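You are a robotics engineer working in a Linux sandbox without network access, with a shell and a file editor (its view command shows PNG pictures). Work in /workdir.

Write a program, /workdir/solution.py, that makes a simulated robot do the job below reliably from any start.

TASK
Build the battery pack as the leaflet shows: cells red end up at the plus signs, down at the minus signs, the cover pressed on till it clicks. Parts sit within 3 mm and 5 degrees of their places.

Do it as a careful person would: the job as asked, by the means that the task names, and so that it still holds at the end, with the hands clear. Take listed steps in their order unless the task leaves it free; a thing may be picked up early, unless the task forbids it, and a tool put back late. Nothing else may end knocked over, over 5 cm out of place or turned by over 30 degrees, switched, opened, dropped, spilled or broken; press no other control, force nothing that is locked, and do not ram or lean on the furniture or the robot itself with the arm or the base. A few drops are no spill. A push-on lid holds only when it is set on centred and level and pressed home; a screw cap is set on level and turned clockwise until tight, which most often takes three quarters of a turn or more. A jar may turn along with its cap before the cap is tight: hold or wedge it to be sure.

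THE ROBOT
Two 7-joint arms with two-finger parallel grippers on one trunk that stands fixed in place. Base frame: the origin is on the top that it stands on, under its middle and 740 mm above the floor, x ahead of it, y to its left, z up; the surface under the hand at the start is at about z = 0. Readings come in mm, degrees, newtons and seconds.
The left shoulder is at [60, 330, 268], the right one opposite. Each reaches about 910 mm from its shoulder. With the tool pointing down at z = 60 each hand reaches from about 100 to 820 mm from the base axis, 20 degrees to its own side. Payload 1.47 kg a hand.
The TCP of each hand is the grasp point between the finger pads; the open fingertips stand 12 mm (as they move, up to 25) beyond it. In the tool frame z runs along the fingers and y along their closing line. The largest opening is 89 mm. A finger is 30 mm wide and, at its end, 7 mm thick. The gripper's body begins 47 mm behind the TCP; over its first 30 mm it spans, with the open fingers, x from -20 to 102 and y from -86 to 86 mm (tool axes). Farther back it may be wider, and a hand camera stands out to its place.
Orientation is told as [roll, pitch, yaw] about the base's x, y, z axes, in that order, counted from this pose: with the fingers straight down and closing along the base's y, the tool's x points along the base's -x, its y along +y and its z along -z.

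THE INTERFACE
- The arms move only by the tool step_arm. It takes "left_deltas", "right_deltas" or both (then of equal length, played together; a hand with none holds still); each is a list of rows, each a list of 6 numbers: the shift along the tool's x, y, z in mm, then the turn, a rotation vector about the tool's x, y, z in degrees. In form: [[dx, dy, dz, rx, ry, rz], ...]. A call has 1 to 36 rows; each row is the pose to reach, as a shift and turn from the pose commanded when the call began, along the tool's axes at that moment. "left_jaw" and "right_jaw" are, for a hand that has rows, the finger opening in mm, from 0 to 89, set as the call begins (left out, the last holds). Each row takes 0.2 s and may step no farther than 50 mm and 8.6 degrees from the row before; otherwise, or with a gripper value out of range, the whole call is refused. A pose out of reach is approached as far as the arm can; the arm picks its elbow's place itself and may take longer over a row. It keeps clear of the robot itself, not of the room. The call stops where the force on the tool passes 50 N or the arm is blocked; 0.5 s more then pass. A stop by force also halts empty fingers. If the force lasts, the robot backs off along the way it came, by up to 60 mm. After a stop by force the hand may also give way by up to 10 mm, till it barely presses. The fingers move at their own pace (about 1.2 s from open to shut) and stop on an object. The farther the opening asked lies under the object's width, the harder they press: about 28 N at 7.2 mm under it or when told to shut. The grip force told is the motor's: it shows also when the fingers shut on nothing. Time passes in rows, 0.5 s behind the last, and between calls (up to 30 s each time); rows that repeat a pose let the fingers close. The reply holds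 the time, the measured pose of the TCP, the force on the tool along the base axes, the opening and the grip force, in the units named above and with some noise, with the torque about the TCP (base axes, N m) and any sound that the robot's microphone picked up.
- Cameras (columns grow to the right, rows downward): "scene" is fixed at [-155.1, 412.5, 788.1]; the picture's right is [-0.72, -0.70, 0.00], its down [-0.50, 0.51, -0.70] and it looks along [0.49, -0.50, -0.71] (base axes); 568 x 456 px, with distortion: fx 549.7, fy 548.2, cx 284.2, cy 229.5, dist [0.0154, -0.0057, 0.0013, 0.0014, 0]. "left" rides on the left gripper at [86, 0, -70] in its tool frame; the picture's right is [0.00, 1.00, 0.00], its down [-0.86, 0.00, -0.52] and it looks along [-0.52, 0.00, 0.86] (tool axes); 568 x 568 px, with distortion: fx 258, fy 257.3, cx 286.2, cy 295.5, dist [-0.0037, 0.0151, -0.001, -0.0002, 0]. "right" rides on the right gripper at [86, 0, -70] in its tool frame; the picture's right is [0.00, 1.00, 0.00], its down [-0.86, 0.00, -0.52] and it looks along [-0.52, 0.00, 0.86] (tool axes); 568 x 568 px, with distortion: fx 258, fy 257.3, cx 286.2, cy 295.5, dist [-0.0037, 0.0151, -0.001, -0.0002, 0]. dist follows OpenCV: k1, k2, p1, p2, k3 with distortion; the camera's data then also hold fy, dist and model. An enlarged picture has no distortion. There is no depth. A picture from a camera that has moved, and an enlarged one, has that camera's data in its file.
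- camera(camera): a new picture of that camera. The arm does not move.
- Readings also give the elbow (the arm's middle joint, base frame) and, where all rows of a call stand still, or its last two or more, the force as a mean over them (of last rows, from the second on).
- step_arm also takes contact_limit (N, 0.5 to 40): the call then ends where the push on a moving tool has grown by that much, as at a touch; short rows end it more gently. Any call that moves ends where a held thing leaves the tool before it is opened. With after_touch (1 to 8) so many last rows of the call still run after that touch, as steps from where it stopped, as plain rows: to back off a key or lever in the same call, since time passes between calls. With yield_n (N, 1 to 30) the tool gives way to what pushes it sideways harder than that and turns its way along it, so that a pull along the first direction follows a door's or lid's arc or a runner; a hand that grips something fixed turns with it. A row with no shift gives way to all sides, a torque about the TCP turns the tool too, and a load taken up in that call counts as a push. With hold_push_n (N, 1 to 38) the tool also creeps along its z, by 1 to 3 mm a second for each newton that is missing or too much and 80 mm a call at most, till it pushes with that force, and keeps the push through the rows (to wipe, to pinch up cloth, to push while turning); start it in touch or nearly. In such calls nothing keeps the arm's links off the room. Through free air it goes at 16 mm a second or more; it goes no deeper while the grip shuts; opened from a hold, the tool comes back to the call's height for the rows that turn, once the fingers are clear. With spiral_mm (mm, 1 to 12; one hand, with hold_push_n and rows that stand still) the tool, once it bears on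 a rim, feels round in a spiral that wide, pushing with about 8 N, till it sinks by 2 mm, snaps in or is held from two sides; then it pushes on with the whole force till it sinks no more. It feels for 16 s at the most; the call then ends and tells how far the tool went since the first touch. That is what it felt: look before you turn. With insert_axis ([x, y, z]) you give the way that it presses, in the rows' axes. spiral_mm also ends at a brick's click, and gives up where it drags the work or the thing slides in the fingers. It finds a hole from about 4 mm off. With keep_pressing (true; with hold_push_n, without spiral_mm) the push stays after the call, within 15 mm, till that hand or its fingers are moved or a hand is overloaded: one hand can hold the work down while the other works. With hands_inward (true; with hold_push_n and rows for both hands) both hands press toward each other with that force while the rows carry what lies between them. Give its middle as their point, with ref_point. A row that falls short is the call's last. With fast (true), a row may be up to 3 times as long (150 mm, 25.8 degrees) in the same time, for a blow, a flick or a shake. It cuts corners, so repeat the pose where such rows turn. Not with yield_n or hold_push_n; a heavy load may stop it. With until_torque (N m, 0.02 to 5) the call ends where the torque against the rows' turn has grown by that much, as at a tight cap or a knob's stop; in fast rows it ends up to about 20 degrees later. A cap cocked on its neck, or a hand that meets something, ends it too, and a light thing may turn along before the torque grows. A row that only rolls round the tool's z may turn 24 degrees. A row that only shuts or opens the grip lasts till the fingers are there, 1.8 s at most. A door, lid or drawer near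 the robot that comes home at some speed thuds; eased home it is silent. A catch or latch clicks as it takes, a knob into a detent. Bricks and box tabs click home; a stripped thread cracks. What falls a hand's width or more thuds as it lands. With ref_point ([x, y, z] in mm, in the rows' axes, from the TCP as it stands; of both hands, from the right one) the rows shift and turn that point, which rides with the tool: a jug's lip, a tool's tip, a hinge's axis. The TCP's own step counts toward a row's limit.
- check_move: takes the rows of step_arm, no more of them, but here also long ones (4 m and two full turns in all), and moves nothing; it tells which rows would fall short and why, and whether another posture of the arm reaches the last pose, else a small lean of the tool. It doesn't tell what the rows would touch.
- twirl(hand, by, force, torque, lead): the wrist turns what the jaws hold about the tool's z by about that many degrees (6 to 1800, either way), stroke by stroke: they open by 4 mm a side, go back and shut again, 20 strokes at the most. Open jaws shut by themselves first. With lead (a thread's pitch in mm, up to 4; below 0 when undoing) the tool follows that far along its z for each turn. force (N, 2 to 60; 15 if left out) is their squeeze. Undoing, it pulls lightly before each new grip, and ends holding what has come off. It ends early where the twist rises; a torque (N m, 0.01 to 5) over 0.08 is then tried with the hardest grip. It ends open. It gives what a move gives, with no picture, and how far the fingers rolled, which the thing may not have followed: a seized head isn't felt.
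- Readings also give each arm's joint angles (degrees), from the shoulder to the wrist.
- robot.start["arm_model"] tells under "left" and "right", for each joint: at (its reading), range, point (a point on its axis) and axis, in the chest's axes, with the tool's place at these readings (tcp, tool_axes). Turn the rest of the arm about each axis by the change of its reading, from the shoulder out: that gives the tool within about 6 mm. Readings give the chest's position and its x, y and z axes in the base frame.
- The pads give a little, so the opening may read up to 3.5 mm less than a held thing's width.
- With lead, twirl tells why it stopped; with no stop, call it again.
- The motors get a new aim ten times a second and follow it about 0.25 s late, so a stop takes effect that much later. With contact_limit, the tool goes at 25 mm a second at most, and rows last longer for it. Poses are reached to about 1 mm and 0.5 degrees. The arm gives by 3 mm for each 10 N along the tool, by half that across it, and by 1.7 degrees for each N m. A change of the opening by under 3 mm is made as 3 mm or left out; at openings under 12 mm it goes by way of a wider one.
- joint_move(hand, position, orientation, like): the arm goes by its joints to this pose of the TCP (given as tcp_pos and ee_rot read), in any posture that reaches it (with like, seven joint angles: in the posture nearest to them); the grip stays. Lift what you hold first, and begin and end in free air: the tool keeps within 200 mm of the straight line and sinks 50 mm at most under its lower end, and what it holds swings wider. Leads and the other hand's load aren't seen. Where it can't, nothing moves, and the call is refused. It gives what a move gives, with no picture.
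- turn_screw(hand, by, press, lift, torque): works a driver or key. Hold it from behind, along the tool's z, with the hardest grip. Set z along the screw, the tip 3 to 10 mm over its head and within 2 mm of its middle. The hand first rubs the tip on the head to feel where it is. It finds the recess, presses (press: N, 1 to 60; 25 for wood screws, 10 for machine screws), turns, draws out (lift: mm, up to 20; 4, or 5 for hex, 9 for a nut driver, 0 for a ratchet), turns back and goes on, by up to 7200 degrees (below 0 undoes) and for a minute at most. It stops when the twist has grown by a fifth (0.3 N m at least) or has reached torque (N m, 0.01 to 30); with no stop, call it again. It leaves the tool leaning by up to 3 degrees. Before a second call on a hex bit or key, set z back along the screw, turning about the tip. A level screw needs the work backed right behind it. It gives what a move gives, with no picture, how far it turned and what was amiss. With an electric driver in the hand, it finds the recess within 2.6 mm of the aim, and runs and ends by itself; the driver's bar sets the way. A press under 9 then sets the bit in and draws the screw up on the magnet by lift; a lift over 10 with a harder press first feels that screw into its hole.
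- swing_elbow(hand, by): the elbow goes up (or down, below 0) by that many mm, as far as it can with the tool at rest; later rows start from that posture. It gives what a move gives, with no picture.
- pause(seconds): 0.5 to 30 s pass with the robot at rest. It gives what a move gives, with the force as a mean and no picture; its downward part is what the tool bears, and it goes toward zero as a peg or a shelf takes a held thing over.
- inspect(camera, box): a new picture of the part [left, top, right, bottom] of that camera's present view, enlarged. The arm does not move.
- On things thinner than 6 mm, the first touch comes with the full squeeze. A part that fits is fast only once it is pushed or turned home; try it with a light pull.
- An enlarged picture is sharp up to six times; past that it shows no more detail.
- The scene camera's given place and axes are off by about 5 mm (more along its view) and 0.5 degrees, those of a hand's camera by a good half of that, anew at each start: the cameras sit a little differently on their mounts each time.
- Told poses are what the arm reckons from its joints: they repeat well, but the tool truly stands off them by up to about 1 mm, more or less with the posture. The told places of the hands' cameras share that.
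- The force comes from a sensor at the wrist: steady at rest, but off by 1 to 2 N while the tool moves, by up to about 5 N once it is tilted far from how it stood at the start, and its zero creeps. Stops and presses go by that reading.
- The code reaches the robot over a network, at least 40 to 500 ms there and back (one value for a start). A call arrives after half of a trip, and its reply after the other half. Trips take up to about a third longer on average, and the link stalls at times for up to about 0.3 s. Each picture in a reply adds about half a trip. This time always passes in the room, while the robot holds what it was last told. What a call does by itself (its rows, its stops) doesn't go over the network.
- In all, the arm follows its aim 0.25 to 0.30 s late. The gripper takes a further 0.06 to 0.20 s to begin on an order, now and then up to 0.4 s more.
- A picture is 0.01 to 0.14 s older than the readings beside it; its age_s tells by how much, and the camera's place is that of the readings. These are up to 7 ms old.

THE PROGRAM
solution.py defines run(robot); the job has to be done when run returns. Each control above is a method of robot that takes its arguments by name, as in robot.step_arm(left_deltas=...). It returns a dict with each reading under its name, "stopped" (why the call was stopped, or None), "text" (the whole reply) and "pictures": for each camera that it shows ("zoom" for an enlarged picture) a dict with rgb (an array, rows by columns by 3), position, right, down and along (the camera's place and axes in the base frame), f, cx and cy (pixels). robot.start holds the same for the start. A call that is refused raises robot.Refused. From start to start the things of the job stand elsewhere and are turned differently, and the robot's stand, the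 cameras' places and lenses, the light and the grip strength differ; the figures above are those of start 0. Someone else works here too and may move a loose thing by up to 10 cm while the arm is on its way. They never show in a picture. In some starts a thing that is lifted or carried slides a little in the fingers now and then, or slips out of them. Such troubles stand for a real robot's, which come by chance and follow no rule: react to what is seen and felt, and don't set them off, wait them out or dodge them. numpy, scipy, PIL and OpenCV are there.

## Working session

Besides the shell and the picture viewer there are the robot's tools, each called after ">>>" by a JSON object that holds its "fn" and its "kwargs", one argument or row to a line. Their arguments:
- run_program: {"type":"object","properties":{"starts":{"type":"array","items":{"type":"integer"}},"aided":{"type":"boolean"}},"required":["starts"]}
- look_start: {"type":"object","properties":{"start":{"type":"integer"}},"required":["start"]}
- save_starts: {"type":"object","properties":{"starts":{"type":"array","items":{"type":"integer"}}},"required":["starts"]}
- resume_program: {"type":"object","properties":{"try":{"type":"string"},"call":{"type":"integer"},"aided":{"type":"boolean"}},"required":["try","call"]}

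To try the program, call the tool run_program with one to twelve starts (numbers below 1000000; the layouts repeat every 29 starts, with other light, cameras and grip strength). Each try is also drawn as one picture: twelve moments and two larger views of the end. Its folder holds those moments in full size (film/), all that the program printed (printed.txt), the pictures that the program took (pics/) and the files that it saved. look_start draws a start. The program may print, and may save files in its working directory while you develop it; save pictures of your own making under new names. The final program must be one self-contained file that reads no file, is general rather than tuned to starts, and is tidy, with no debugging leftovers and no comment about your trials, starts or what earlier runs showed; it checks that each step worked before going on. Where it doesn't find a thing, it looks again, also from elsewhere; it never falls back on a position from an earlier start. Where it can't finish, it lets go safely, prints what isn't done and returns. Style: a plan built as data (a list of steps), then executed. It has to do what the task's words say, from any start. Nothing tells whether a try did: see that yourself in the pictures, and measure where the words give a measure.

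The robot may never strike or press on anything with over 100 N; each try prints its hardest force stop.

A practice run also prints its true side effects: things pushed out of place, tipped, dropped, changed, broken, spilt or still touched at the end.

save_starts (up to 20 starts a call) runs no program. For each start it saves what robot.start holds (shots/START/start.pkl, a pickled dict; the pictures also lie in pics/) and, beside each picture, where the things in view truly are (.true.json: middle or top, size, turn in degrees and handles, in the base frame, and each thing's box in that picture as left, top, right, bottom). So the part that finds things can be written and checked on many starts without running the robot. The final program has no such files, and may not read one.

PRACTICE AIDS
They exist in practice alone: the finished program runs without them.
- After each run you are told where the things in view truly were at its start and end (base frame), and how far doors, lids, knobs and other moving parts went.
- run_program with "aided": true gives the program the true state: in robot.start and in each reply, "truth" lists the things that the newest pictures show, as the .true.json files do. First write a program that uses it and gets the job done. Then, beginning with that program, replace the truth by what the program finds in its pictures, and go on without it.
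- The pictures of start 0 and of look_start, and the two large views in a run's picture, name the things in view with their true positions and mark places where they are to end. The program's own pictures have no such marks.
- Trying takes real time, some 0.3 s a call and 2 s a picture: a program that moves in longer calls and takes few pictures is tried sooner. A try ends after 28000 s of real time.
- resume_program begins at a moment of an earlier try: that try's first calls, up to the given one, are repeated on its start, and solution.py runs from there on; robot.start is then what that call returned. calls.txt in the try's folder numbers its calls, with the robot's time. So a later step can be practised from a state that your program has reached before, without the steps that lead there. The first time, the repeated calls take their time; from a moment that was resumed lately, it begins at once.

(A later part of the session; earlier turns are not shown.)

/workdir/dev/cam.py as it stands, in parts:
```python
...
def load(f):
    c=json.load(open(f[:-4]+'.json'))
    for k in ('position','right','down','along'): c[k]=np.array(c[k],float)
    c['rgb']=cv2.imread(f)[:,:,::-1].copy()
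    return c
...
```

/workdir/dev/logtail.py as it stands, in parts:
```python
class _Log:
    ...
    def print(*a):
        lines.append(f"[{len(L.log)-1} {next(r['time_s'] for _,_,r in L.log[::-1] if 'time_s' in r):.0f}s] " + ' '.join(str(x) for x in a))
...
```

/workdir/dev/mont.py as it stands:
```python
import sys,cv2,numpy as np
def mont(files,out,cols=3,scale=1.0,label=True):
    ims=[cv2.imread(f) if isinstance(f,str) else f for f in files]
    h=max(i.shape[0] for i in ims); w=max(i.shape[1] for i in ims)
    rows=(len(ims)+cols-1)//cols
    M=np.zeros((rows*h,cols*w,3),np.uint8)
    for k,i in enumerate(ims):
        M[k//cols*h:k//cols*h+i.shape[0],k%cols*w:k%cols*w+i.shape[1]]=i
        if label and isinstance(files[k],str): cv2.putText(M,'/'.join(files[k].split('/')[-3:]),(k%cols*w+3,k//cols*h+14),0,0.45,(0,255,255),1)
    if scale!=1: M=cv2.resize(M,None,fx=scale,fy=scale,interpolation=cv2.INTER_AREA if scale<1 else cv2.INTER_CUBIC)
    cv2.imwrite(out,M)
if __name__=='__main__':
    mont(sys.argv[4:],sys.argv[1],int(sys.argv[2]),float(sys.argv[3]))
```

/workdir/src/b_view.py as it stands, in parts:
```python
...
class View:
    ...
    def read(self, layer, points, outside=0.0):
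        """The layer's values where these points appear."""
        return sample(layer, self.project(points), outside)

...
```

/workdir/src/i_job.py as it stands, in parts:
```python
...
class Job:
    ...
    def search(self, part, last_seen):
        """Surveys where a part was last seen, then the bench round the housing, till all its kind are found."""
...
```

```bash
cd /workdir && cat src/i_job.py
```

```text
# ---------------------------------------------------------------- the job

TRIES = 9
HOVER_HEIGHT = 36.0

# Sideways shifts to try where a part catches on a rim; it is lined up anew for each round.
NUDGE_ROUNDS = [np.r_[np.zeros((1, 3)), nudges] for nudges in (ring(0), ring(4), 1.5 * ring(8)[1::2], 2.2 * ring(8))]


class Job:
    """The steps that the plan is made of."""

    def __init__(self, robot):
        self.rig, self.bench = Rig(robot), None

    # -- getting ready

    def find_housing(self):
        spotted = [spot_housing(View(picture)) for picture in self.rig.readings["pictures"].values()]
        for arm, y in itertools.product(self.rig.arms, (160, 300)):
            if max(likeness for _, likeness in spotted) < 0.65:
                arm.travel(tool_pose([340, y * arm.side, 320], 180))
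                spotted.append(spot_housing(arm.look_at(box_round(pose([340, 0, 0]), (150, 400, 0)))))
        where, likeness = max(spotted, key=lambda entry: entry[1])
        if likeness < 0.6:
            raise Trouble("the housing is nowhere to be seen")
        self.bench = Bench(where, [arm.shoulder for arm in self.rig.arms])
        for arm in self.rig.arms:
            arm.side_room = max(arm.side_room, arm.side * where[1, 3] + 520)

    def parking(self, arm):
        return tool_pose([340, self.bench.housing[1, 3] + 360 * arm.side, 270], arm.work_yaw)

    def ready_arms(self):
        """Parks both arms with their joints far from the ends of their ranges."""
        for arm in sorted(self.rig.arms, key=lambda a: a.side * (a.aim - self.parking(a))[1, 3]):
            parked = self.parking(arm)
            way_in = arm.path(parked, tool_pose(self.bench.housing[:3, 3] + 120 * EZ, arm.work_yaw))
            joints = max(arm.postures(parked, range(-30, 46, 15)), key=lambda j: arm.margin(j, way_in))
            if not arm.take_posture(parked, joints):
                arm.travel(parked)

    def park(self, arm):
        if apart(arm.aim, self.parking(arm))[0] > 70:
            arm.travel(self.parking(arm))

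    def make_way_for(self, arm):
        self.park(self.rig.other(arm))

    def measure_housing(self, hand):
        """Looks at the empty housing from several sides, which also tells how the camera sits on the hand."""
        arm = getattr(self.rig, hand)
        self.make_way_for(arm)
        views, guesses = [], []
        for swing, height, slant in ((75, 165, 22), (0, 150, 22), (-70, 160, 26), (-20, 190, 30), (40, 140, 28), (0, 200, 16)):
            try:
                arm.travel(vantage(self.bench.housing[:3, 3], height, arm.work_yaw + swing * arm.side, slant), 89)
            except Trouble:
                continue
            view = arm.look_at(box_round(self.bench.housing, (85, 50, 0)))
            guess, likeness = spot_housing(view, self.bench.housing)
            if likeness < 0.6:
                guess, likeness = spot_housing(view)
            if likeness > 0.6:
                views.append(view)
                guesses.append(guess)
                self.bench.housing = guess
            if len(views) >= 3:
                arm.correction, arm.housing, agreement = calibrate(views, guesses)
                DBG('agreement', agreement)
                if agreement > 0.75:
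                    self.bench.housing = arm.housing
                    return
        raise Trouble(f"the {hand} camera gives no steady view of the housing")

    # -- finding the parts

    def still_needed(self, part):
        return sum(p is part for _, p, _ in LEAFLET) - sum(thing.part is part for thing in self.bench.built)

    def survey(self, spot):
        """Looks at the bench round a spot from three places and notes the parts there."""
        middle = self.bench.housing[1, 3]
        arm = self.rig.left if spot[1] > middle - 60 else self.rig.right
        self.make_way_for(arm)
        x, out = np.clip(spot[0], 345, 375), min(arm.side * (spot[1] - middle), 320)
        stations = [tool_pose([x + dx, middle + arm.side * (out + dy), 240], arm.work_yaw)
                    for dx, dy in ((-60, -50), (70, -30), (-20, 90))]
        views = []
        while stations:
            stations.sort(key=lambda station: apart(arm.aim, station)[0])
            arm.travel(stations.pop(0), 89)
            views.append(arm.look_at(box_round(pose([*spot[:2], 30]), (185, 160, 0))))
        DBG('survey', spot)
        for part in (CELL, BOARD, SPACER, PLATE, COVER):
            found = find(part, views) if self.still_needed(part) else []
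            found = [where for where in found if abs(where[1, 3] - spot[1]) < 190]
            for thing in self.bench.loose_of(part):
                in_view = sum(view.shows(box_round(thing.where, part.size / 2)).all() for view in views) >= 2
                seen_again = any(part is not CELL or apart(thing.where, where)[0] < 20 for where in found)
                if seen_again or in_view and abs(thing.where[1, 3] - spot[1]) < 170:
                    self.bench.forget(thing)
            for where in found:
                self.note(Thing(part, where))
        self.rig.free_height = max(FREE_HEIGHT, self.bench.highest() + 15)

    def note(self, thing):
        """Notes a thing as loose, unless it is a cell that stands the right way up in a bore."""
        local = inverse(self.bench.housing) @ thing.where
        for _, part, seat in LEAFLET:
            if part is thing.part is CELL and apart(seat, local)[0] < 9 and seat[2, 2] * local[2, 2] > 0.98:
                if not self.bench.filled(seat):
                    self.bench.built.append(Thing(part, seat))
                return
        self.bench.loose.append(thing)

    def search(self, part, last_seen):
        """Surveys where a part was last seen, then the bench round the housing, till all its kind are found."""
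        housing = self.bench.housing[:3, 3]
        side = 1 if part in (CELL, BOARD) else -1
        if last_seen is not None:
            self.survey(last_seen)
        for dx, dy in ((-25, 265), (-25, 20), (-25, -265), (-190, 100), (-190, -140), (-25, 480), (130, 330)):
            if len(self.bench.loose_of(part)) >= self.still_needed(part):
                break
            self.survey(housing + [dx, side * dy, 0])
        if not self.bench.loose_of(part):
            raise Trouble(f"no loose {part.name} is to be seen")

    # -- handling

    def take(self, pick):
        """From just short of a thing, looks at it once more and closes the fingers on it."""
        arm, (part, where), grip, _ = pick
        view = arm.look_at(box_round(where, part.size / 2 + 12))
        tilt = 1 if np.abs(where[2, :3]).max() > 0.9999 else 4
        seen, share = fit([view], part.outline, where, (2.5, 2.5, 2, tilt, tilt, 2), (5, 3, 1.5, 0.8), pose(where[:3, 3]))
        DBG('  take', round(share, 2), to_row(inverse(where) @ seen))
        if share < 0.4:
            raise Lost(f"the {part.name} is no longer where it was seen", where[:3, 3])
        seen = levelled(seen)
        target = arm.raised(seen @ grip.tool, 1.0 + finger_reach(grip.width) - finger_reach(arm.opening))
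        lined_up = backed(target, (target - arm.aim)[:3, 3] @ target[:3, 2] - 5)
        arm.play(arm.route(arm.aim, lined_up, 5) + arm.route(lined_up, target, 5), contact_limit=5)
        if apart(target, arm.measured)[0] > 1.5: DBG('  touched, short', to_row(inverse(target) @ arm.measured), arm.reading('torque'))
        if apart(target, arm.measured)[0] > 3.5:
            raise Lost(f"the fingers met something on their way to the {part.name}", where[:3, 3])
        arm.set_jaw(0)
        DBG('  shut', arm.opening, arm.reading('gripper_force'), arm.reading('contact_force'))
        if not max(grip.width - 4, 1.5) < arm.opening < grip.width + 3:
            arm.set_jaw(pick.opening)
            raise Lost(f"the fingers did not close squarely on the {part.name}", where[:3, 3])
        held = inverse(arm.measured) @ seen
        held[1, 3] = 0
        arm.grip = grip._replace(tool=inverse(held))

    def drag(self, arm, tool, shift):
        """Bears lightly on a thing with the fingertips and slides it along."""
        DBG('  drag', arm.name, tool[:3, 3], *np.round(np.hstack(yaw_and_lean(tool))), shift)
        self.bench.failed_drags.append(unit(shift))
        self.make_way_for(arm)
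        arm.travel(shifted(tool, 15 * EZ), 4, then=tool)
        if arm.feel(shifted(tool, -6 * EZ), 3):
            arm.step(arm.route(arm.aim, shifted(arm.aim, shift), 3), hold_push_n=3)
        arm.move(arm.aloft(arm.aim))

    def pick_up(self, planner):
        things = self.bench.loose_of(planner.part)
        things = [thing for thing in things if self.bench.at_housing(thing.where[:3, 3])] or things
        pick = planner.pick(things)
        if pick is None:
            self.drag(*planner.drag(things[0]))
            raise Lost(f"the {planner.part.name} first had to be drawn into the open", things[0].where[:3, 3])
        arm, tool = pick.arm, pick.thing.where @ pick.grip.tool
        self.make_way_for(arm)
        self.bench.failed_picks.append(tool)
        arm.travel(backed(tool, planner.part.bite + 16), pick.opening, then=tool)
        self.bench.forget(pick.thing)
        self.take(pick)
        if arm.feel(shifted(arm.aim, 22 * EZ), 12):
            arm.let_go(pick.opening - arm.opening)
            raise Lost(f"the {planner.part.name} does not come free", tool[:3, 3])
        self.bench.failed_picks.pop()

    def measure_grip(self, arm):
        """Sees how the part sits in the fingers now; it can only have slid along the pads."""
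        part = arm.grip.part
        view = arm.look_at(box_round(arm.measured @ inverse(arm.grip.tool), part.size / 2 + 14))
        tool = arm.tool_at(view)
        expected, pads = tool @ inverse(arm.grip.tool), backed(tool, part.bite / 2 - finger_reach(arm.opening))
        best, best_share = expected, 0.0
        for slide, tilt in itertools.product((0, 5), (0, 7, -7, 15, -15, 25, -25)):
            guess = pads @ from_row([0, 0, slide, 0, tilt, 0]) @ inverse(pads) @ expected
            seen, share = fit([view], part.outline, guess, (2, 1, 2, 0.5, 3, 0.5), (4, 2, 1, 0.7), pads)
            if share > best_share + 0.03:
                best, best_share = seen, share
            if share > 0.8:
                break
        DBG('  in hand', round(best_share, 2), to_row(inverse(pads) @ best @ inverse(expected) @ pads))
        if best_share > 0.3:
            arm.grip = arm.grip._replace(tool=inverse(best) @ tool)

    def hand_over(self, planner, giver):
        """Passes the part to the other hand, which takes it from another side."""
        _, pick = planner.handover(giver, giver.grip, 2)
        if pick is None:
            raise Trouble(f"the other hand cannot take the {planner.part.name}")
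        taker = pick.arm
        self.make_way_for(giver)
        giver.travel(pick.thing.where @ giver.grip.tool)
        self.measure_grip(giver)
        pick = pick._replace(thing=Thing(planner.part, giver.measured @ inverse(giver.grip.tool)))
        tool = pick.thing.where @ pick.grip.tool
        DBG('  handover', *np.round(np.hstack(yaw_and_lean(giver.aim))), '|', *np.round(np.hstack(yaw_and_lean(tool))))
        taker.travel(backed(tool, 80), pick.opening, then=tool)
        try:
            taker.move(backed(tool, planner.part.bite + 16))
            giver.check_grip()
            self.take(pick)
        except Trouble:
            taker.move(backed(tool, 80))
            raise
        giver.let_go(12)
        giver.move(backed(giver.aim, 70))
        return taker

    def track_housing(self, arm):
        """Sees where the housing stands now, for its jig can slide."""
        def fitted(view, guess):
            return fit([view], self.bench.outline, guess, (3, 3, 0.7, 0.02, 0.02, 1.5), (3.5, 2, 1, 0.7))

        known = arm.housing
        seen, share = fitted(arm.look_past_load(box_round(known, (80, 45, 0))), known)
        DBG('  track', round(share, 2), to_row(inverse(known) @ seen))
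        if share < 0.5:
            arm.travel(arm.aloft(vantage(known[:3, 3], 260, arm.work_yaw, -10)))
            view = arm.look_past_load(box_round(known, (180, 150, 0)))
            seen, share = fitted(view, sweep(view, self.bench.outline, known))
            DBG('  swept', round(share, 2), to_row(inverse(known) @ seen))
        if share < 0.5:
            raise Trouble("the housing is not seen where it stood")
        arm.housing = self.bench.housing = seen
        if (apart(known, seen) > (2.5, 1.5)).any():
            other = self.rig.other(arm)
            other.housing = seen @ inverse(known) @ other.housing

    def line_up(self, planner, arm):
        """Holds the part above its seat; gives the seating, or None if this grip will not do."""
        for looked in range(4):
            _, seating = planner.seating(arm, arm.grip)
            if seating is None:
                return None
            hover = self.hover(arm, seating)
            if not looked:
                self.make_way_for(arm)
                arm.travel(arm.aloft(shifted(hover, (arm.housing[:3, 3] - carry(hover, LENS)) * [1, 1, 0])), then=hover)
                self.track_housing(arm)
            elif (apart(hover, arm.aim) < (4, 3)).all():
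                return seating
            arm.move(self.hover(arm, seating))
            self.measure_grip(arm)
        raise Trouble(f"the {planner.part.name} does not sit still in the fingers")

    @staticmethod
    def hover(arm, seating):
        return arm.raised(arm.housing @ seating.seat @ arm.grip.tool, DECK_HEIGHT + HOVER_HEIGHT)

    @staticmethod
    def lower(arm, seating, nudges):
        """Lowers the part into its guides, nudging it aside where it catches on their rim; tells how far is left."""
        part, release = arm.grip.part, seating.release
        home = arm.housing @ seating.seat @ arm.grip.tool
        slow = np.arange(part.entry + 2, part.entry - 3, -1.5)
        left = arm.measured[2, 3] - home[2, 3]
        for nudge in nudges:
            line = shifted(home, turn(heading(home[:, 0]) * EZ) @ nudge)
            for _ in range(2):
                levels = np.r_[np.arange(left, slow[0] + 1, -5), slow, np.arange(slow[-1] - 4, 0, -4)]
                levels = [left, *levels[(levels < left) & (levels > release)], release]
                arm.play([shifted(line, z * EZ) for z in levels], contact_limit=4)
                left = arm.measured[2, 3] - home[2, 3]
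                DBG('  insert', np.round(nudge[:2], 1), (arm.measured - home)[:3, 3], 'rel', round(release, 1), arm.reading('contact_force'))
                if left < release + 2:
                    return left
                if abs(left - part.entry) < 3:
                    break
            else:
                return left
            arm.move(shifted(line, (left + 2.5) * EZ))
            left += 2.5
        return left

    def insert(self, planner, arm):
        """Brings the part far enough into its guides, changing hands if need be; tells which hand did."""
        part = planner.part
        for nudges in NUDGE_ROUNDS:
            for _ in range(4):
                seating = self.line_up(planner, arm)
                if seating:
                    break
                arm = self.hand_over(planner, arm)
            else:
                raise Trouble(f"no grip lets the {part.name} go in")
            left = self.lower(arm, seating, nudges)
            if left < max(seating.release + 2, {CELL: part.fall, COVER: 4}.get(part, 0)):
                return arm
            arm.feel(shifted(arm.aim, max(part.entry + 4 - left, 2) * EZ), 12)
            arm.move(arm.aloft(arm.aim, 25))
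            if left > part.entry + 8 and len(nudges) > 1:
                raise Lost(f"something is in the way of the {part.name}", arm.housing[:3, 3])
        raise Trouble(f"the {part.name} does not go in")

    def press_home(self, arm):
        """Presses the held cover down until it clicks; a light pull shows if a silent one holds."""
        self.rig.sounds.clear()
        for force in (26, 38):
            arm.step([arm.aim] * 9, hold_push_n=force, insert_axis=(-arm.aim[2, :3]).tolist())
            DBG('  press', force, arm.measured[:3, 3], arm.reading('contact_force'))
            if any(word in sound for sound in self.rig.sounds for word in ("snap", "click")):
                return
        if not arm.feel(shifted(arm.aim, 6 * EZ), 3.5, 0.5):
            raise Trouble("the cover does not click")

    def sits(self, arm, thing):
        """Whether the top of the part is seen at its seat."""
        home = arm.housing @ thing.where
        view = arm.look_at(box_round(home, thing.part.size / 2 + 10))
        outline = functools.partial(self.bench.top_outline, thing)
        seen, share = fit([view], outline, arm.housing, (0.8, 0.8, 2, 0.7, 0.7, 0.7), (2.5, 1.2, 0.7), home)
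        error = to_row(inverse(home) @ seen @ thing.where)
        DBG('  sits', round(share, 2), error)
        return share > 0.55 and (np.abs(error) < (2.5, 2.5, 3.5, 3, 3, 3)).all()

    def look_over(self, arm, thing):
        """Whether the part is seen at its seat, from behind the housing or else from before it."""
        self.make_way_for(arm)
        for swing in (45, -40):
            arm.travel(vantage((arm.housing @ thing.where)[:3, 3], 170, arm.work_yaw + swing * arm.side, 18), 70)
            if self.sits(arm, thing):
                return True
        return False

    @staticmethod
    def tamp(arm, thing):
        """Pushes lightly on both ends of a part that may have stuck on its way down."""
        part, seat = thing
        for end in (-0.3, 0.3, 0):
            spot = carry(arm.housing, seat[:3, 3] + part.size * [end, 0, 0.5])
            tool = backed(tool_pose(spot, arm.work_yaw), finger_reach(0))
            arm.travel(arm.aloft(tool), 0)
            arm.feel(tool, 5)

    def put_in(self, planner, arm):
        """Brings the held part to its seat, lets go and looks whether it is there."""
        part, seat = thing = Thing(planner.part, planner.seat)
        arm = self.insert(planner, arm)
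        if part is COVER:
            self.press_home(arm)
        arm.let_go(RELEASE_GAP)
        arm.move(arm.aloft(arm.aim, 15))
        if part is CELL and self.sits(arm, thing) or self.look_over(arm, thing):
            return
        if part in (BOARD, SPACER, PLATE):
            DBG('  tamp')
            self.tamp(arm, thing)
        raise Lost(f"the {part.name} is not seen in its place", (arm.housing @ seat)[:3, 3])

    def set_down(self, arm):
        """Puts the held part on a free spot of the bench, and tells where."""
        spot, held = self.bench.free_spot(), arm.grip.tool
        upright = tool_pose(spot, 180 - 45 * arm.side)
        tool = pose(spot, (levelled(upright @ inverse(held), 30) @ held)[:3, :3])
        arm.move(arm.aloft(arm.aim, 50))
        self.make_way_for(arm)
        arm.travel(arm.aloft(tool, 50), then=arm.raised(tool, 0))
        arm.move(arm.raised(tool, 70))
        arm.feel(arm.raised(tool, -4), 4)
        arm.let_go(16)
        arm.move(arm.aloft(arm.aim))
        return spot

    def holder(self):
        return next((arm for arm in self.rig.arms if arm.grip), None)

    def build_in(self, part, seat):
        """Fetches one part and seats it, starting over from what is seen whenever that goes wrong."""
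        planner, last_seen, tries_in_hand = Planner(self.rig, self.bench, part, seat), None, 0
        self.bench.failed_picks, self.bench.failed_drags = [], []
        for _ in range(TRIES):
            if self.bench.filled(seat):
                return
            try:
                if self.holder() and tries_in_hand >= 2:
                    last_seen = self.set_down(self.holder())
                if not self.holder():
                    if last_seen is not None and self.bench.at_housing(last_seen) and self.look_over(self.rig.left, Thing(part, seat)):
                        break
                    self.search(part, last_seen)
                    if self.bench.filled(seat):
                        return
                    last_seen, tries_in_hand = None, 0
                    self.pick_up(planner)
                tries_in_hand += 1
                self.put_in(planner, self.holder())
                break
            except Trouble as trouble:
                print(f"Trying again: {trouble}.")
                last_seen = trouble.place if isinstance(trouble, Lost) else last_seen
        else:
            raise Trouble(f"the {part.name} is not in its place after {TRIES} tries")
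        self.bench.built.append(Thing(part, seat))

    def withdraw(self):
        """Sets down what is still held and takes the hands away."""
        for arm in sorted(self.rig.arms, key=lambda a: a.grip is None):
            try:
                if arm.grip:
                    self.set_down(arm)
                self.park(arm)
            except Trouble as trouble:
                print(f"The {arm.name} hand is not clear: {trouble}.")


# ---------------------------------------------------------------- the plan

SIGNS = dict(zip(COLUMNS, "+-+-+"))

# The leaflet's order: what goes in, and its seat in the housing's frame.
LEAFLET = [(f"cell, red end {end}, in bore {number}", CELL, pose([x, y, -12.3], turn(flip * EX)))
           for sign, end, flip in (("+", "up", 0), ("-", "down", 180))
           for number, (x, y) in enumerate(BORES, 1) if SIGNS[x] == sign]
LEAFLET += [("circuit board in its slot", BOARD, pose([*SLOT[:2], -8.3])),
            ("spacer over the cells", SPACER, pose([0, GRID_Y, 4.5])),
            ("contact plate on the pins", PLATE, pose([0, GRID_Y, 22.7])),
            ("cover pressed on", COVER, pose([0, 0, 16.5]))]

Step = namedtuple("Step", "title action arguments")


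def make_plan():
    return [Step("housing found", Job.find_housing, ()),
            Step("arms ready", Job.ready_arms, ()),
            *(Step(f"housing measured by the {hand} hand", Job.measure_housing, (hand,)) for hand in ("right", "left")),
            *(Step(title, Job.build_in, (part, seat)) for title, part, seat in LEAFLET)]


def run(robot):
    job, plan = Job(robot), make_plan()
    for number, step in enumerate(plan):
        try:
            step.action(job, *step.arguments)
        except Trouble as trouble:
            print(f"Stopped: {trouble}. Not done: {'; '.join(left.title for left in plan[number:])}.")
            break
        print(f"Done: {step.title}.")
    job.withdraw()
```

```bash
cd /workdir/dev && cat lib.py t24.py dropset.py inj.py build.sh && ls ../runs | tail -30 && python3 -c "
import pickle,numpy as np
for d in pickle.load(open('dropset016.pkl','rb')):
    if 'cell' not in d[0]: print(d[0][:7], d[1][-12:], d[2], d[3], np.round(d[5]), round(d[6]), round(d[7]))
"
```

```text
import glob
exec(''.join(open(f).read() for f in sorted(glob.glob('/workdir/src/*.py'))))
np.set_printoptions(precision=2,suppress=True,linewidth=170)
import pickle
from mont import mont
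def loadlog(d):
    L=pickle.load(open(glob.glob(f'/workdir/runs/{d}')[0]+'/log.pkl','rb'))
    for n,k,r in L:
        for p in r['pictures'].values(): p['rgb']=cv2.imdecode(p['rgb'],1)
    return L
def pics(L): return [(i,k.get('camera'),p,r) for i,(n,k,r) in enumerate(L) if i for p in r['pictures'].values()]
def meas(r,h): return pose(r[h+'_tcp_pos'],Rotation.from_euler('xyz',r[h+'_ee_rot'],degrees=True).as_matrix()@POINT_DOWN)
def draw(v,items,label='',gain=1):
    im=np.clip(v.rgb[:,:,::-1]*gain,0,255).astype(np.uint8).copy()
    for outline,w in items:
        for e in outline(carry(inverse(w),v.eye),w[2,:3]):
            for p in v.project(carry(w,e.points)): cv2.circle(im,(int(p[0]*16),int(p[1]*16)),12,(255,255,0),-1,cv2.LINE_AA,4)
    cv2.putText(im,label,(4,16),0,0.55,(0,255,255),2)
    return im
DBG=print
def views(d):
    L=loadlog(d); A,_=pickle.load(open(glob.glob(f'/workdir/runs/{d}')[0]+'/aux.pkl','rb')); out={}
    for i,c,p,r in pics(L):
        v=View(p,A[i][0]); v.free=np.unpackbits(A[i][1]).reshape(v.free.shape).astype(np.float32); v.housing,v.grip,v.tool=A[i][2:5]; v.hand=c; v.truth=r.get('truth'); out[i]=v
    return out
def crop(v,items,c,half=45,k=4,label=''):
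    p=v.project(np.array([c],float))[0].astype(int)
    a=np.pad(np.clip(v.rgb[...,::-1]*1.3,0,255),((400,400),(400,400),(0,0)))
    p=np.clip(p,-100,660)
    im=cv2.resize(a[p[1]+400-half:p[1]+400+half,p[0]+400-half:p[0]+400+half].astype(np.uint8),None,fx=k,fy=k)
    for outline,w in items:
        for e in outline(carry(inverse(w),v.eye),w[2,:3]):
            for q in (v.project(carry(w,e.points))-p+half+.5)*k: cv2.circle(im,(int(q[0]),int(q[1])),1,(255,255,0),-1)
    cv2.putText(im,label,(4,16),0,0.5,(0,255,255),1)
    return im
from lib import *
import sys
# run from to x y z ...
ims=[]; a=sys.argv[3:]
for k in range(0,len(a),6):
    V=views('016_start'+a[k] if a[k].isdigit() else a[k]); c=np.array(a[k+3:k+6],float)
    for i in [i for i in V if int(a[k+1])<=i<=int(a[k+2])]:
        v=V[i]; half=int(min(390,85*v.focal[0]/carry(inverse(v.camera),c[None])[0,2]))
        if v.read(np.ones_like(v.free),c[None])[0]>0.5: ims.append(cv2.resize(crop(v,[],c,half,128/half,f'{a[k]}:{i}'),(256,256)))
mont(ims,'/workdir/view/a.png',int(sys.argv[1]),float(sys.argv[2]))
import pickle,sys,glob,re
out=[]
for d in sorted(glob.glob('/workdir/runs/'+sys.argv[1])):
    L=pickle.load(open(d+'/log.pkl','rb')); txt=open(d+'/log.txt').read()
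    surveys=[int(x) for x in re.findall(r'\[(\d+) \d+s\] survey',txt)]
    for c,name,at in re.findall(r'\[(\d+) \d+s\] DROP ([a-z ]+) \[(.*?)\]',txt):
        c=int(c); at=[round(float(x)) for x in at.split()]; s=next((x for x in surveys if x>c),None)
        if s is None: continue
        T=[t for _,_,r in L[c+3:s+1] for t in r.get('truth') or [] if t['name'].endswith(name)]
        if name=='cell':
            before={tuple(t['centre']) for _,_,r in L[:c+1] for t in r.get('truth') or []}
            T=[t for t in T if tuple(t['centre']) not in before and t['centre'][2] not in (51,44)]
        t=T[-1] if T else None
        out.append((name,d[14:],c,s,at,t and [round(x) for x in t['centre']],t and round(t['yaw']),t and t['tilt']))
out.sort()
pickle.dump(out,open('dropset'+sys.argv[1][:3]+'.pkl','wb'))
for o in out: print(o[0][-6:],o[1][9:],*o[2:])


# dev only: opens the fingers on the way to practise recovery
_ODDS = {"cell": 0.2, "circuit board": 0.75, "spacer": 0.8, "contact plate": 0.8, "cover": 0.8}
TRIES = 4
_step, _build = Arm.step, Job.build_in
_state = {"left": None}
def _inj_step(arm, poses, jaw=None, **o):
    if arm.grip and not o and jaw is None and _state["left"] is not None and not arm.rig.other(arm).grip:
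        k = _state["left"]
        if k >= len(poses):
            _state["left"] -= len(poses)
        else:
            _state["left"] = None
            if k: _step(arm, poses[:k])
            grip, arm.grip = arm.grip, None
            DBG('DROP', grip.part.name, arm.measured[:3, 3])
            _step(arm, poses[k:k + 3], arm.opening + 5)
            arm.grip = grip
            _step(arm, [arm.aim], 0)
    return _step(arm, poses, jaw, **o)
Arm.step = _inj_step
def _inj_build(job, part, seat):
    rng = _state.setdefault("rng", np.random.default_rng(int(abs(sum(job.rig.robot.start["left_tcp_pos"])) * 10)))
    _state["left"] = int(rng.integers(1, 14)) if rng.random() < _ODDS[part.name] else None
    try: _build(job, part, seat)
    except Trouble as t:
        DBG('GAVE UP', t)
        if job.holder(): job.set_down(job.holder())
        job.bench.built.append(Thing(part, shifted(seat, -500 * EZ)))
Job.build_in = _inj_build
#!/bin/bash
# build.sh [extra.py]  -> dev build with logging
cd /workdir; cat src/*.py $1 dev/logtail.py > solution.py; python3 -c "import ast;ast.parse(open('solution.py').read())"
013_start14
013_start16
013_start2
013_start3
013_start9
014_start14
015_start14
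015_start15
015_start18
015_start19
015_start22
015_start28
015_start3
015_start4
015_start5
015_start6
015_start7
015_start9
016_start29
016_start30
016_start31
016_start37
016_start38
016_start39
016_start40
016_start41
016_start42
016_start43
016_start49
016_start54
circuit 016_start29 233 243 [446 130  37] -90 5
circuit 016_start30 260 275 [340  90  10] -94 91
circuit 016_start31 169 183 [ 346 -122   42] -84 0
circuit 016_start37 233 248 [332  81  12] -107 93
circuit 016_start38 757 772 [347  85  14] -127 92
circuit 016_start39 186 200 [420   0   2] 20 90
circuit 016_start41 175 190 [357 -23  41] -90 26
circuit 016_start42 210 219 [403  98   2] 177 90
circuit 016_start43 287 297 [363 316  23] -80 66
circuit 016_start49 197 211 [302  44  39] 89 176
circuit 016_start54 175 189 [297 -47  32] 91 173
contact 016_start29 304 321 [ 373 -290   19] -96 15
contact 016_start30 352 367 [ 369 -179   13] -132 10
contact 016_start31 353 362 [ 374 -456   19] -88 0
contact 016_start37 317 332 [ 385 -192   23] -88 11
contact 016_start39 282 291 [ 396 -336   11] -84 8
contact 016_start42 459 468 [ 420 -247   14] -86 6
contact 016_start43 530 540 [297 -25  38] -94 35
contact 016_start49 279 288 [ 389 -300   14] -90 6
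contact 016_start54 410 420 [ 336 -308   16] -141 0
cover 016_start29 370 379 [ 300 -339   23] -113 5
cover 016_start30 388 397 [ 311 -217   28] 84 2
cover 016_start37 353 368 [ 343 -145   57] -92 42
cover 016_start39 312 321 [ 331 -349   26] -163 180
cover 016_start40 287 296 [ 229 -263   22] 18 9
cover 016_start41 272 299 [182 -22  21] -137 4
cover 016_start42 531 546 [ 348 -150   58] -89 44
cover 016_start49 311 330 [ 289 -207   56] 87 41
cover 016_start54 475 485 [ 156 -536   26] 7 0
spacer 016_start29 274 283 [ 334 -478   20] -96 3
spacer 016_start30 316 330 [ 384 -218   11] 101 174
spacer 016_start31 215 232 [ 309 -335   25] -88 12
spacer 016_start37 287 296 [ 366 -322   22] -80 0
spacer 016_start38 809 824 [ 361 -223   12] -64 8
spacer 016_start39 252 261 [ 330 -438   22] -95 0
spacer 016_start40 242 251 [ 345 -313   20] -88 7
spacer 016_start41 223 232 [ 354 -422   22] -90 0
spacer 016_start42 272 286 [345 -93  87] -89 4
spacer 016_start43 342 357 [289  11  46] -105 48
spacer 016_start49 239 258 [ 321 -263   16] -90 3
spacer 016_start54 221 236 [ 294 -226   92] -90 5
```

```bash
cd /workdir/dev && grep -n "survey\|DROP\|between" ../runs/015_start19/log.txt | sed -n 1,12p; grep -n "survey" ../runs/016_start42/log.txt | grep "286"; cat tt.py; cat logtail.py
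```

```text
10:[23 38s] survey [319.7  116.04  62.  ]
167:[206 349s] survey [ 319.71 -413.3    61.92]
189:[213 366s] Trying again: the spacer is not between the fingers.
193:[227 388s] survey [ 343.9 -234.3  134.7]
206:[233 397s] survey [ 319.71 -413.3    61.92]
218:[239 408s] survey [ 319.71 -168.3    61.92]
226:[245 417s] survey [319.71 116.7   61.92]
233:[251 426s] survey [ 154.71 -248.3    61.92]
241:[258 436s] survey [154.71  -8.3   61.92]
248:[265 446s] survey [ 319.71 -628.3    61.92]
260:[271 453s] survey [ 474.71 -478.3    61.92]
276:[284 474s] survey [ 343.9 -234.3  134.7]
281:[286 501s] survey [340.2 -48.6 125.2]
import pickle,sys,glob
L=pickle.load(open(glob.glob('/workdir/runs/'+sys.argv[1])[0]+'/log.pkl','rb')); last=None
for i,(n,k,r) in enumerate(L):
    if int(sys.argv[3])<=i<=int(sys.argv[4]):
        T=r.get('truth') or []
        if isinstance(T,dict): T=T.get('things',T)
        o=[(t['centre'],t['yaw'],t['tilt']) for t in T if t['name'].endswith(sys.argv[2])]
        if o and o!=last: print(i,o); last=o


class _Log:
    def __init__(s, robot):
        s._r = robot; s.start = robot.start; s.Refused = robot.Refused; s.log = [('start', {}, s._strip(robot.start))]
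    def _strip(s, r):
        r = dict(r)
        r['pictures'] = {k: {**p, 'rgb': cv2.imencode('.png', np.asarray(p['rgb']))[1]} for k, p in r.get('pictures', {}).items()}
        return r
    def __getattr__(s, n):
        def f(**k):
            import time; t0 = time.time(); c0 = time.process_time()
            try: r = getattr(s._r, n)(**k)
            except s._r.Refused as e:
                print('REFUSED', n, e); raise
            s.log.append((n, k, {**s._strip(r), 'real': (t0, time.time(), c0)})); return r
        return f
_run = run
_print = print
def run(robot):
    import pickle, traceback
    global print
    np.set_printoptions(precision=2, suppress=True, linewidth=170)
    L = _Log(robot)
    lines = []
    def print(*a):
        lines.append(f"[{len(L.log)-1} {next(r['time_s'] for _,_,r in L.log[::-1] if 'time_s' in r):.0f}s] " + ' '.join(str(x) for x in a))
    globals()['DBG'] = print
    views = {}; states = {}
    look = Arm.look_at
    def look_at(arm, points):
        v = look(arm, points); views[len(L.log) - 1] = (arm.correction, np.packbits(v.free > 0), arm.housing, arm.grip and (arm.grip.part.name, arm.grip.tool), arm.tool_at(v)); return v
    Arm.look_at = look_at
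    build = Job.build_in
    def build_in(job, part, seat):
        b = job.bench; T = lambda ts: [(t.part.name, t.where) for t in ts]
        states[len(L.log) - 1] = dict(housing=b.housing, loose=T(b.loose), built=T(b.built), arms=[(a.correction, a.housing, a.mounts[-12:]) for a in job.rig.arms])
        return build(job, part, seat)
    Job.build_in = build_in
    try: _run(L)
    except Exception: lines.append(traceback.format_exc())
    pickle.dump(L.log, open('log.pkl', 'wb'))
    pickle.dump((views, states), open('aux.pkl', 'wb'))
    open('log.txt', 'w').write('\n'.join(lines) + '\n')
    _print('\n'.join(lines[-1:])[:100])
```

```bash
cd /workdir/dev && grep -n "survey" ../runs/015_start19/log.txt | sed -n 3p; python3 t24.py 6 1 015_start19 222 227 335 -225 45  42 281 286 345 -93 87  43 352 357 289 11 46  54 231 236 294 -226 92  43 535 540 297 -25 38  39 316 321 331 -349 26
```

```text
193:[227 388s] survey [ 343.9 -234.3  134.7]
```

View /workdir/view/a.png

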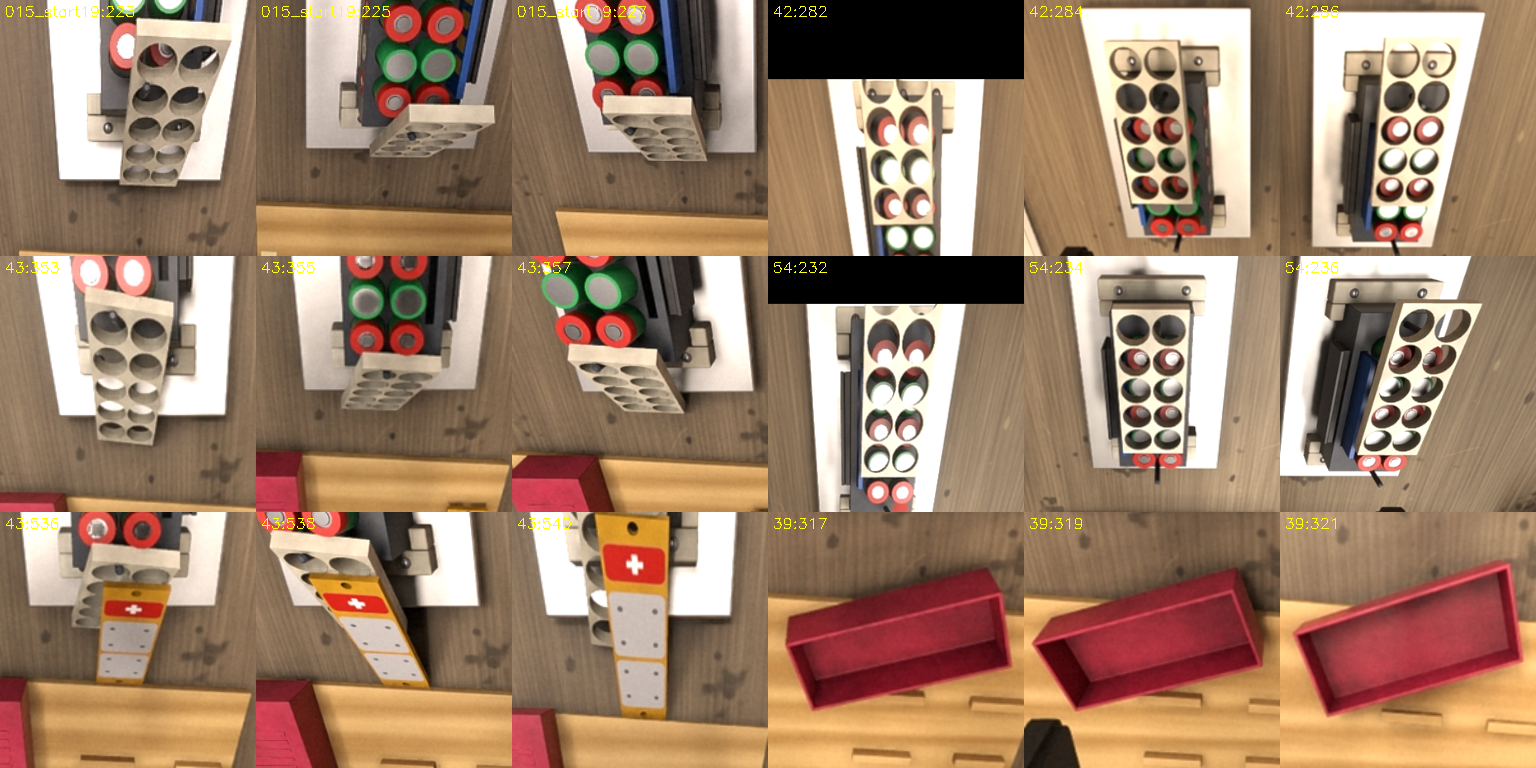

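```bash
cd /workdir/dev && cat > slides.py <<'E'
import glob,re,sys,numpy as np
for d in sorted(glob.glob('/workdir/runs/'+sys.argv[1])):
    try: txt=open(d+'/log.txt').read().split('\n')
    except: continue
    done=0; out=[]
    for l in txt:
        if 'Done: cell' in l or 'Done: circ' in l or 'Done: spacer' in l or 'Done: contact' in l: done+=1
        m=re.search(r'in hand ([\d.]+) \[(.*)\]',l)
        nm=(['c%d'%i for i in range(10)]+['board','spacer','plate','cover'])[min(done,13)]
        if m:
            v=np.array(m[2].split(),float)
            if abs(v[2])>1.8 or abs(v[4])>3.5 or abs(v[0])>2: out.append(f'{nm}({m[1]}: x{v[0]:.1f} z{v[2]:.1f} r{v[4]:.0f})')
        if 'not between' in l: out.append(nm+' DROP')
    print(d[14:],done,*out)
E
python3 slides.py '01[0-5]*'
```

```text
010_start0 0
011_start14 0
012_start1 5
012_start3 2 c2(0.87: x-1.0 z-1.2 r-26) c2(0.82: x0.9 z0.4 r-15)
013_start1 13 plate(1.0: x0.4 z1.9 r0)
013_start14 4
013_start16 13 c4(0.66: x-0.2 z1.1 r-6)
013_start2 13
013_start3 11 spacer(0.27: x-0.3 z5.3 r-15) spacer(0.24: x-1.4 z5.6 r-1) spacer DROP
013_start9 11 c2(0.6: x0.2 z0.6 r-6) board(0.56: x-0.4 z4.2 r6) spacer DROP
014_start14 0
015_start14 13
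015_start15 13
015_start18 13
015_start19 11 spacer DROP
015_start22 13
015_start28 13
015_start3 13
015_start4 13
015_start5 13
015_start6 13
015_start7 13
015_start9 13 plate DROP
```

```bash
cd /workdir/runs && for d in 015_start9 013_start9; do echo $d; grep "in hand\|between" $d/log.txt | cut -c1-90; done; cd ../dev; python3 slides.py '016*' | sed 's/[a-z0-9]* DROP//g' | cut -c1-250
```

```text
015_start9
[32 62s]   in hand 0.99 [-0.35 -0.42  0.54 -0.42 -0.69 -0.  ]
[34 64s]   in hand 1.0 [ 0.01 -0.03 -0.02 -0.12  0.06 -0.  ]
[47 85s]   in hand 0.97 [-0.58 -0.72  0.71 -0.03 -0.71 -0.  ]
[49 86s]   in hand 0.97 [ 0.14 -0.09 -0.17 -0.07  0.   -0.  ]
[62 108s]   in hand 0.92 [-0.59 -0.69  0.43 -0.26 -0.66 -0.  ]
[75 130s]   in hand 0.92 [-0.63 -0.72  0.25 -0.7  -0.73 -0.  ]
[90 155s]   in hand 0.86 [-0.33 -0.85  0.61 -0.28 -0.74  0.  ]
[105 180s]   in hand 0.87 [ 0.62 -0.93 -0.5   0.22 -1.32 -0.05]
[118 202s]   in hand 0.89 [-0.08 -0.79  0.42 -0.23 -0.84 -0.  ]
[126 212s]   in hand 0.88 [ 0.13 -0.06 -0.17 -0.21 -0.21 -0.  ]
[139 235s]   in hand 0.81 [-0.32 -0.53  0.35 -0.49 -0.83 -0.  ]
[152 257s]   in hand 0.84 [ 0.76 -0.43 -0.38 -0.49 -1.6  -0.01]
[160 268s]   in hand 0.89 [ 0.43 -0.08 -0.42 -0.23 -0.82 -0.01]
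[177 296s]   in hand 0.78 [ 0.32 -0.33 -0.03 -0.26 -1.25 -0.  ]
[190 319s]   in hand 0.97 [ 0.64 -0.7  -0.28  0.07 -0.6   0.12]
[211 356s]   in hand 0.91 [ 0.08 -0.29 -0.01 -0.    0.1   0.04]
[223 376s] Trying again: the contact plate is not between the fingers.
[238 400s]   in hand 0.89 [-0.32 -0.42  0.08  0.02 -0.53  0.11]
[275 471s]   in hand 0.92 [ 0.91 -0.44  0.31 -0.1  -1.02  0.  ]
013_start9
[30 55s]   in hand 0.97 [-0.53 -0.73  0.48 -0.32 -0.78 -0.  ]
[32 57s]   in hand 0.96 [ 0.   -0.04  0.05 -0.02  0.03 -0.  ]
[45 81s]   in hand 0.97 [ 0.07 -0.88  0.1  -0.31 -0.87 -0.  ]
[56 100s]   in hand 0.6 [ 0.17 -0.58  0.57 -0.52 -5.88 -0.03]
[58 102s]   in hand 0.62 [-0.51 -0.2   0.4  -0.29  0.88 -0.03]
[75 132s]   in hand 0.93 [-0.27 -0.8   0.26 -0.9  -0.85 -0.01]
[86 152s]   in hand 0.9 [-0.59 -0.87  0.59 -0.54 -0.89 -0.01]
[88 154s]   in hand 0.87 [-0.34 -0.07  0.39 -0.03  0.24 -0.  ]
[99 177s]   in hand 0.89 [ 0.15 -0.53 -0.4  -0.46 -0.88  0.11]
[110 197s]   in hand 0.89 [-0.29 -0.73  0.24 -0.8  -0.86 -0.01]
[121 217s]   in hand 0.85 [-0.28 -0.59  0.46 -0.5  -0.94 -0.01]
[132 238s]   in hand 0.76 [ 0.71 -0.37 -0.2  -0.52 -1.37 -0.  ]
[143 260s]   in hand 0.75 [ 0.38 -0.44  0.17 -0.17 -1.17 -0.  ]
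[154 281s]   in hand 0.56 [-0.44 -0.32  4.24 -0.31  5.95  0.17]
[156 283s]   in hand 0.63 [ 0.85 -0.17 -0.48 -0.17 -0.88 -0.01]
[174 315s] Trying again: the spacer is not between the fingers.
016_start29 13      plate(0.43: x2.2 z-1.7 r-14) plate(0.41: x2.2 z-2.3 r2) plate(0.65: x3.3 z-3.1 r14) 
016_start30 13     
016_start31 13    
016_start37 13     
016_start38 13    board(1.0: x-0.5 z1.1 r4)  cover(0.99: x1.6 z4.3 r-2)
016_start39 13    
016_start40 13   
016_start41 13  
016_start42 13     
016_start43 13  c5(0.83: x0.1 z2.9 r-2)  c9(0.99: x2.6 z-0.6 r-1)    
016_start49 13     
016_start54 13  board(0.74: x-2.0 z4.1 r0)    
```

```bash
cd /workdir/dev && for d in ../runs/016*; do awk -v d=$d '/DROP/{f=1} /not between/{ if(!f) print d, $0; f=0}' $d/log.txt; done; grep -n "take\|survey" ../runs/015_start4/log.txt | tail -5; cat t23.py; python3 t23.py 015_start4 165 215 4 0.67
```

```text
../runs/016_start43 [328 604s] Trying again: the circuit board is not between the fingers.
../runs/016_start54 [465 840s] Trying again: the contact plate is not between the fingers.
142:[163 269s]   take 1.0 [1.22 0.07 0.22 0.03 0.53 0.33]
149:[182 296s] survey [ 319.8  -213.48   61.88]
168:[184 304s]   take 1.0 [-1.32  0.52  0.96  0.04  0.12 -0.  ]
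177:[200 328s]   take 1.0 [-1.07  0.54 -0.06  0.03 -0.04 -0.11]
186:[216 350s]   take 1.0 [ 0.32  0.35 -0.09 -0.04 -0.68  0.05]
from lib import *
import sys
V=views(sys.argv[1]); idx=[i for i in V if int(sys.argv[2])<=i<=int(sys.argv[3])]
print(idx)
mont([draw(V[i],[],str(i),1.2) for i in idx],'/workdir/view/a.png',int(sys.argv[4]),float(sys.argv[5]))
[168, 170, 175, 178, 180, 182, 184, 191, 193, 198, 200, 205, 207, 212]
```

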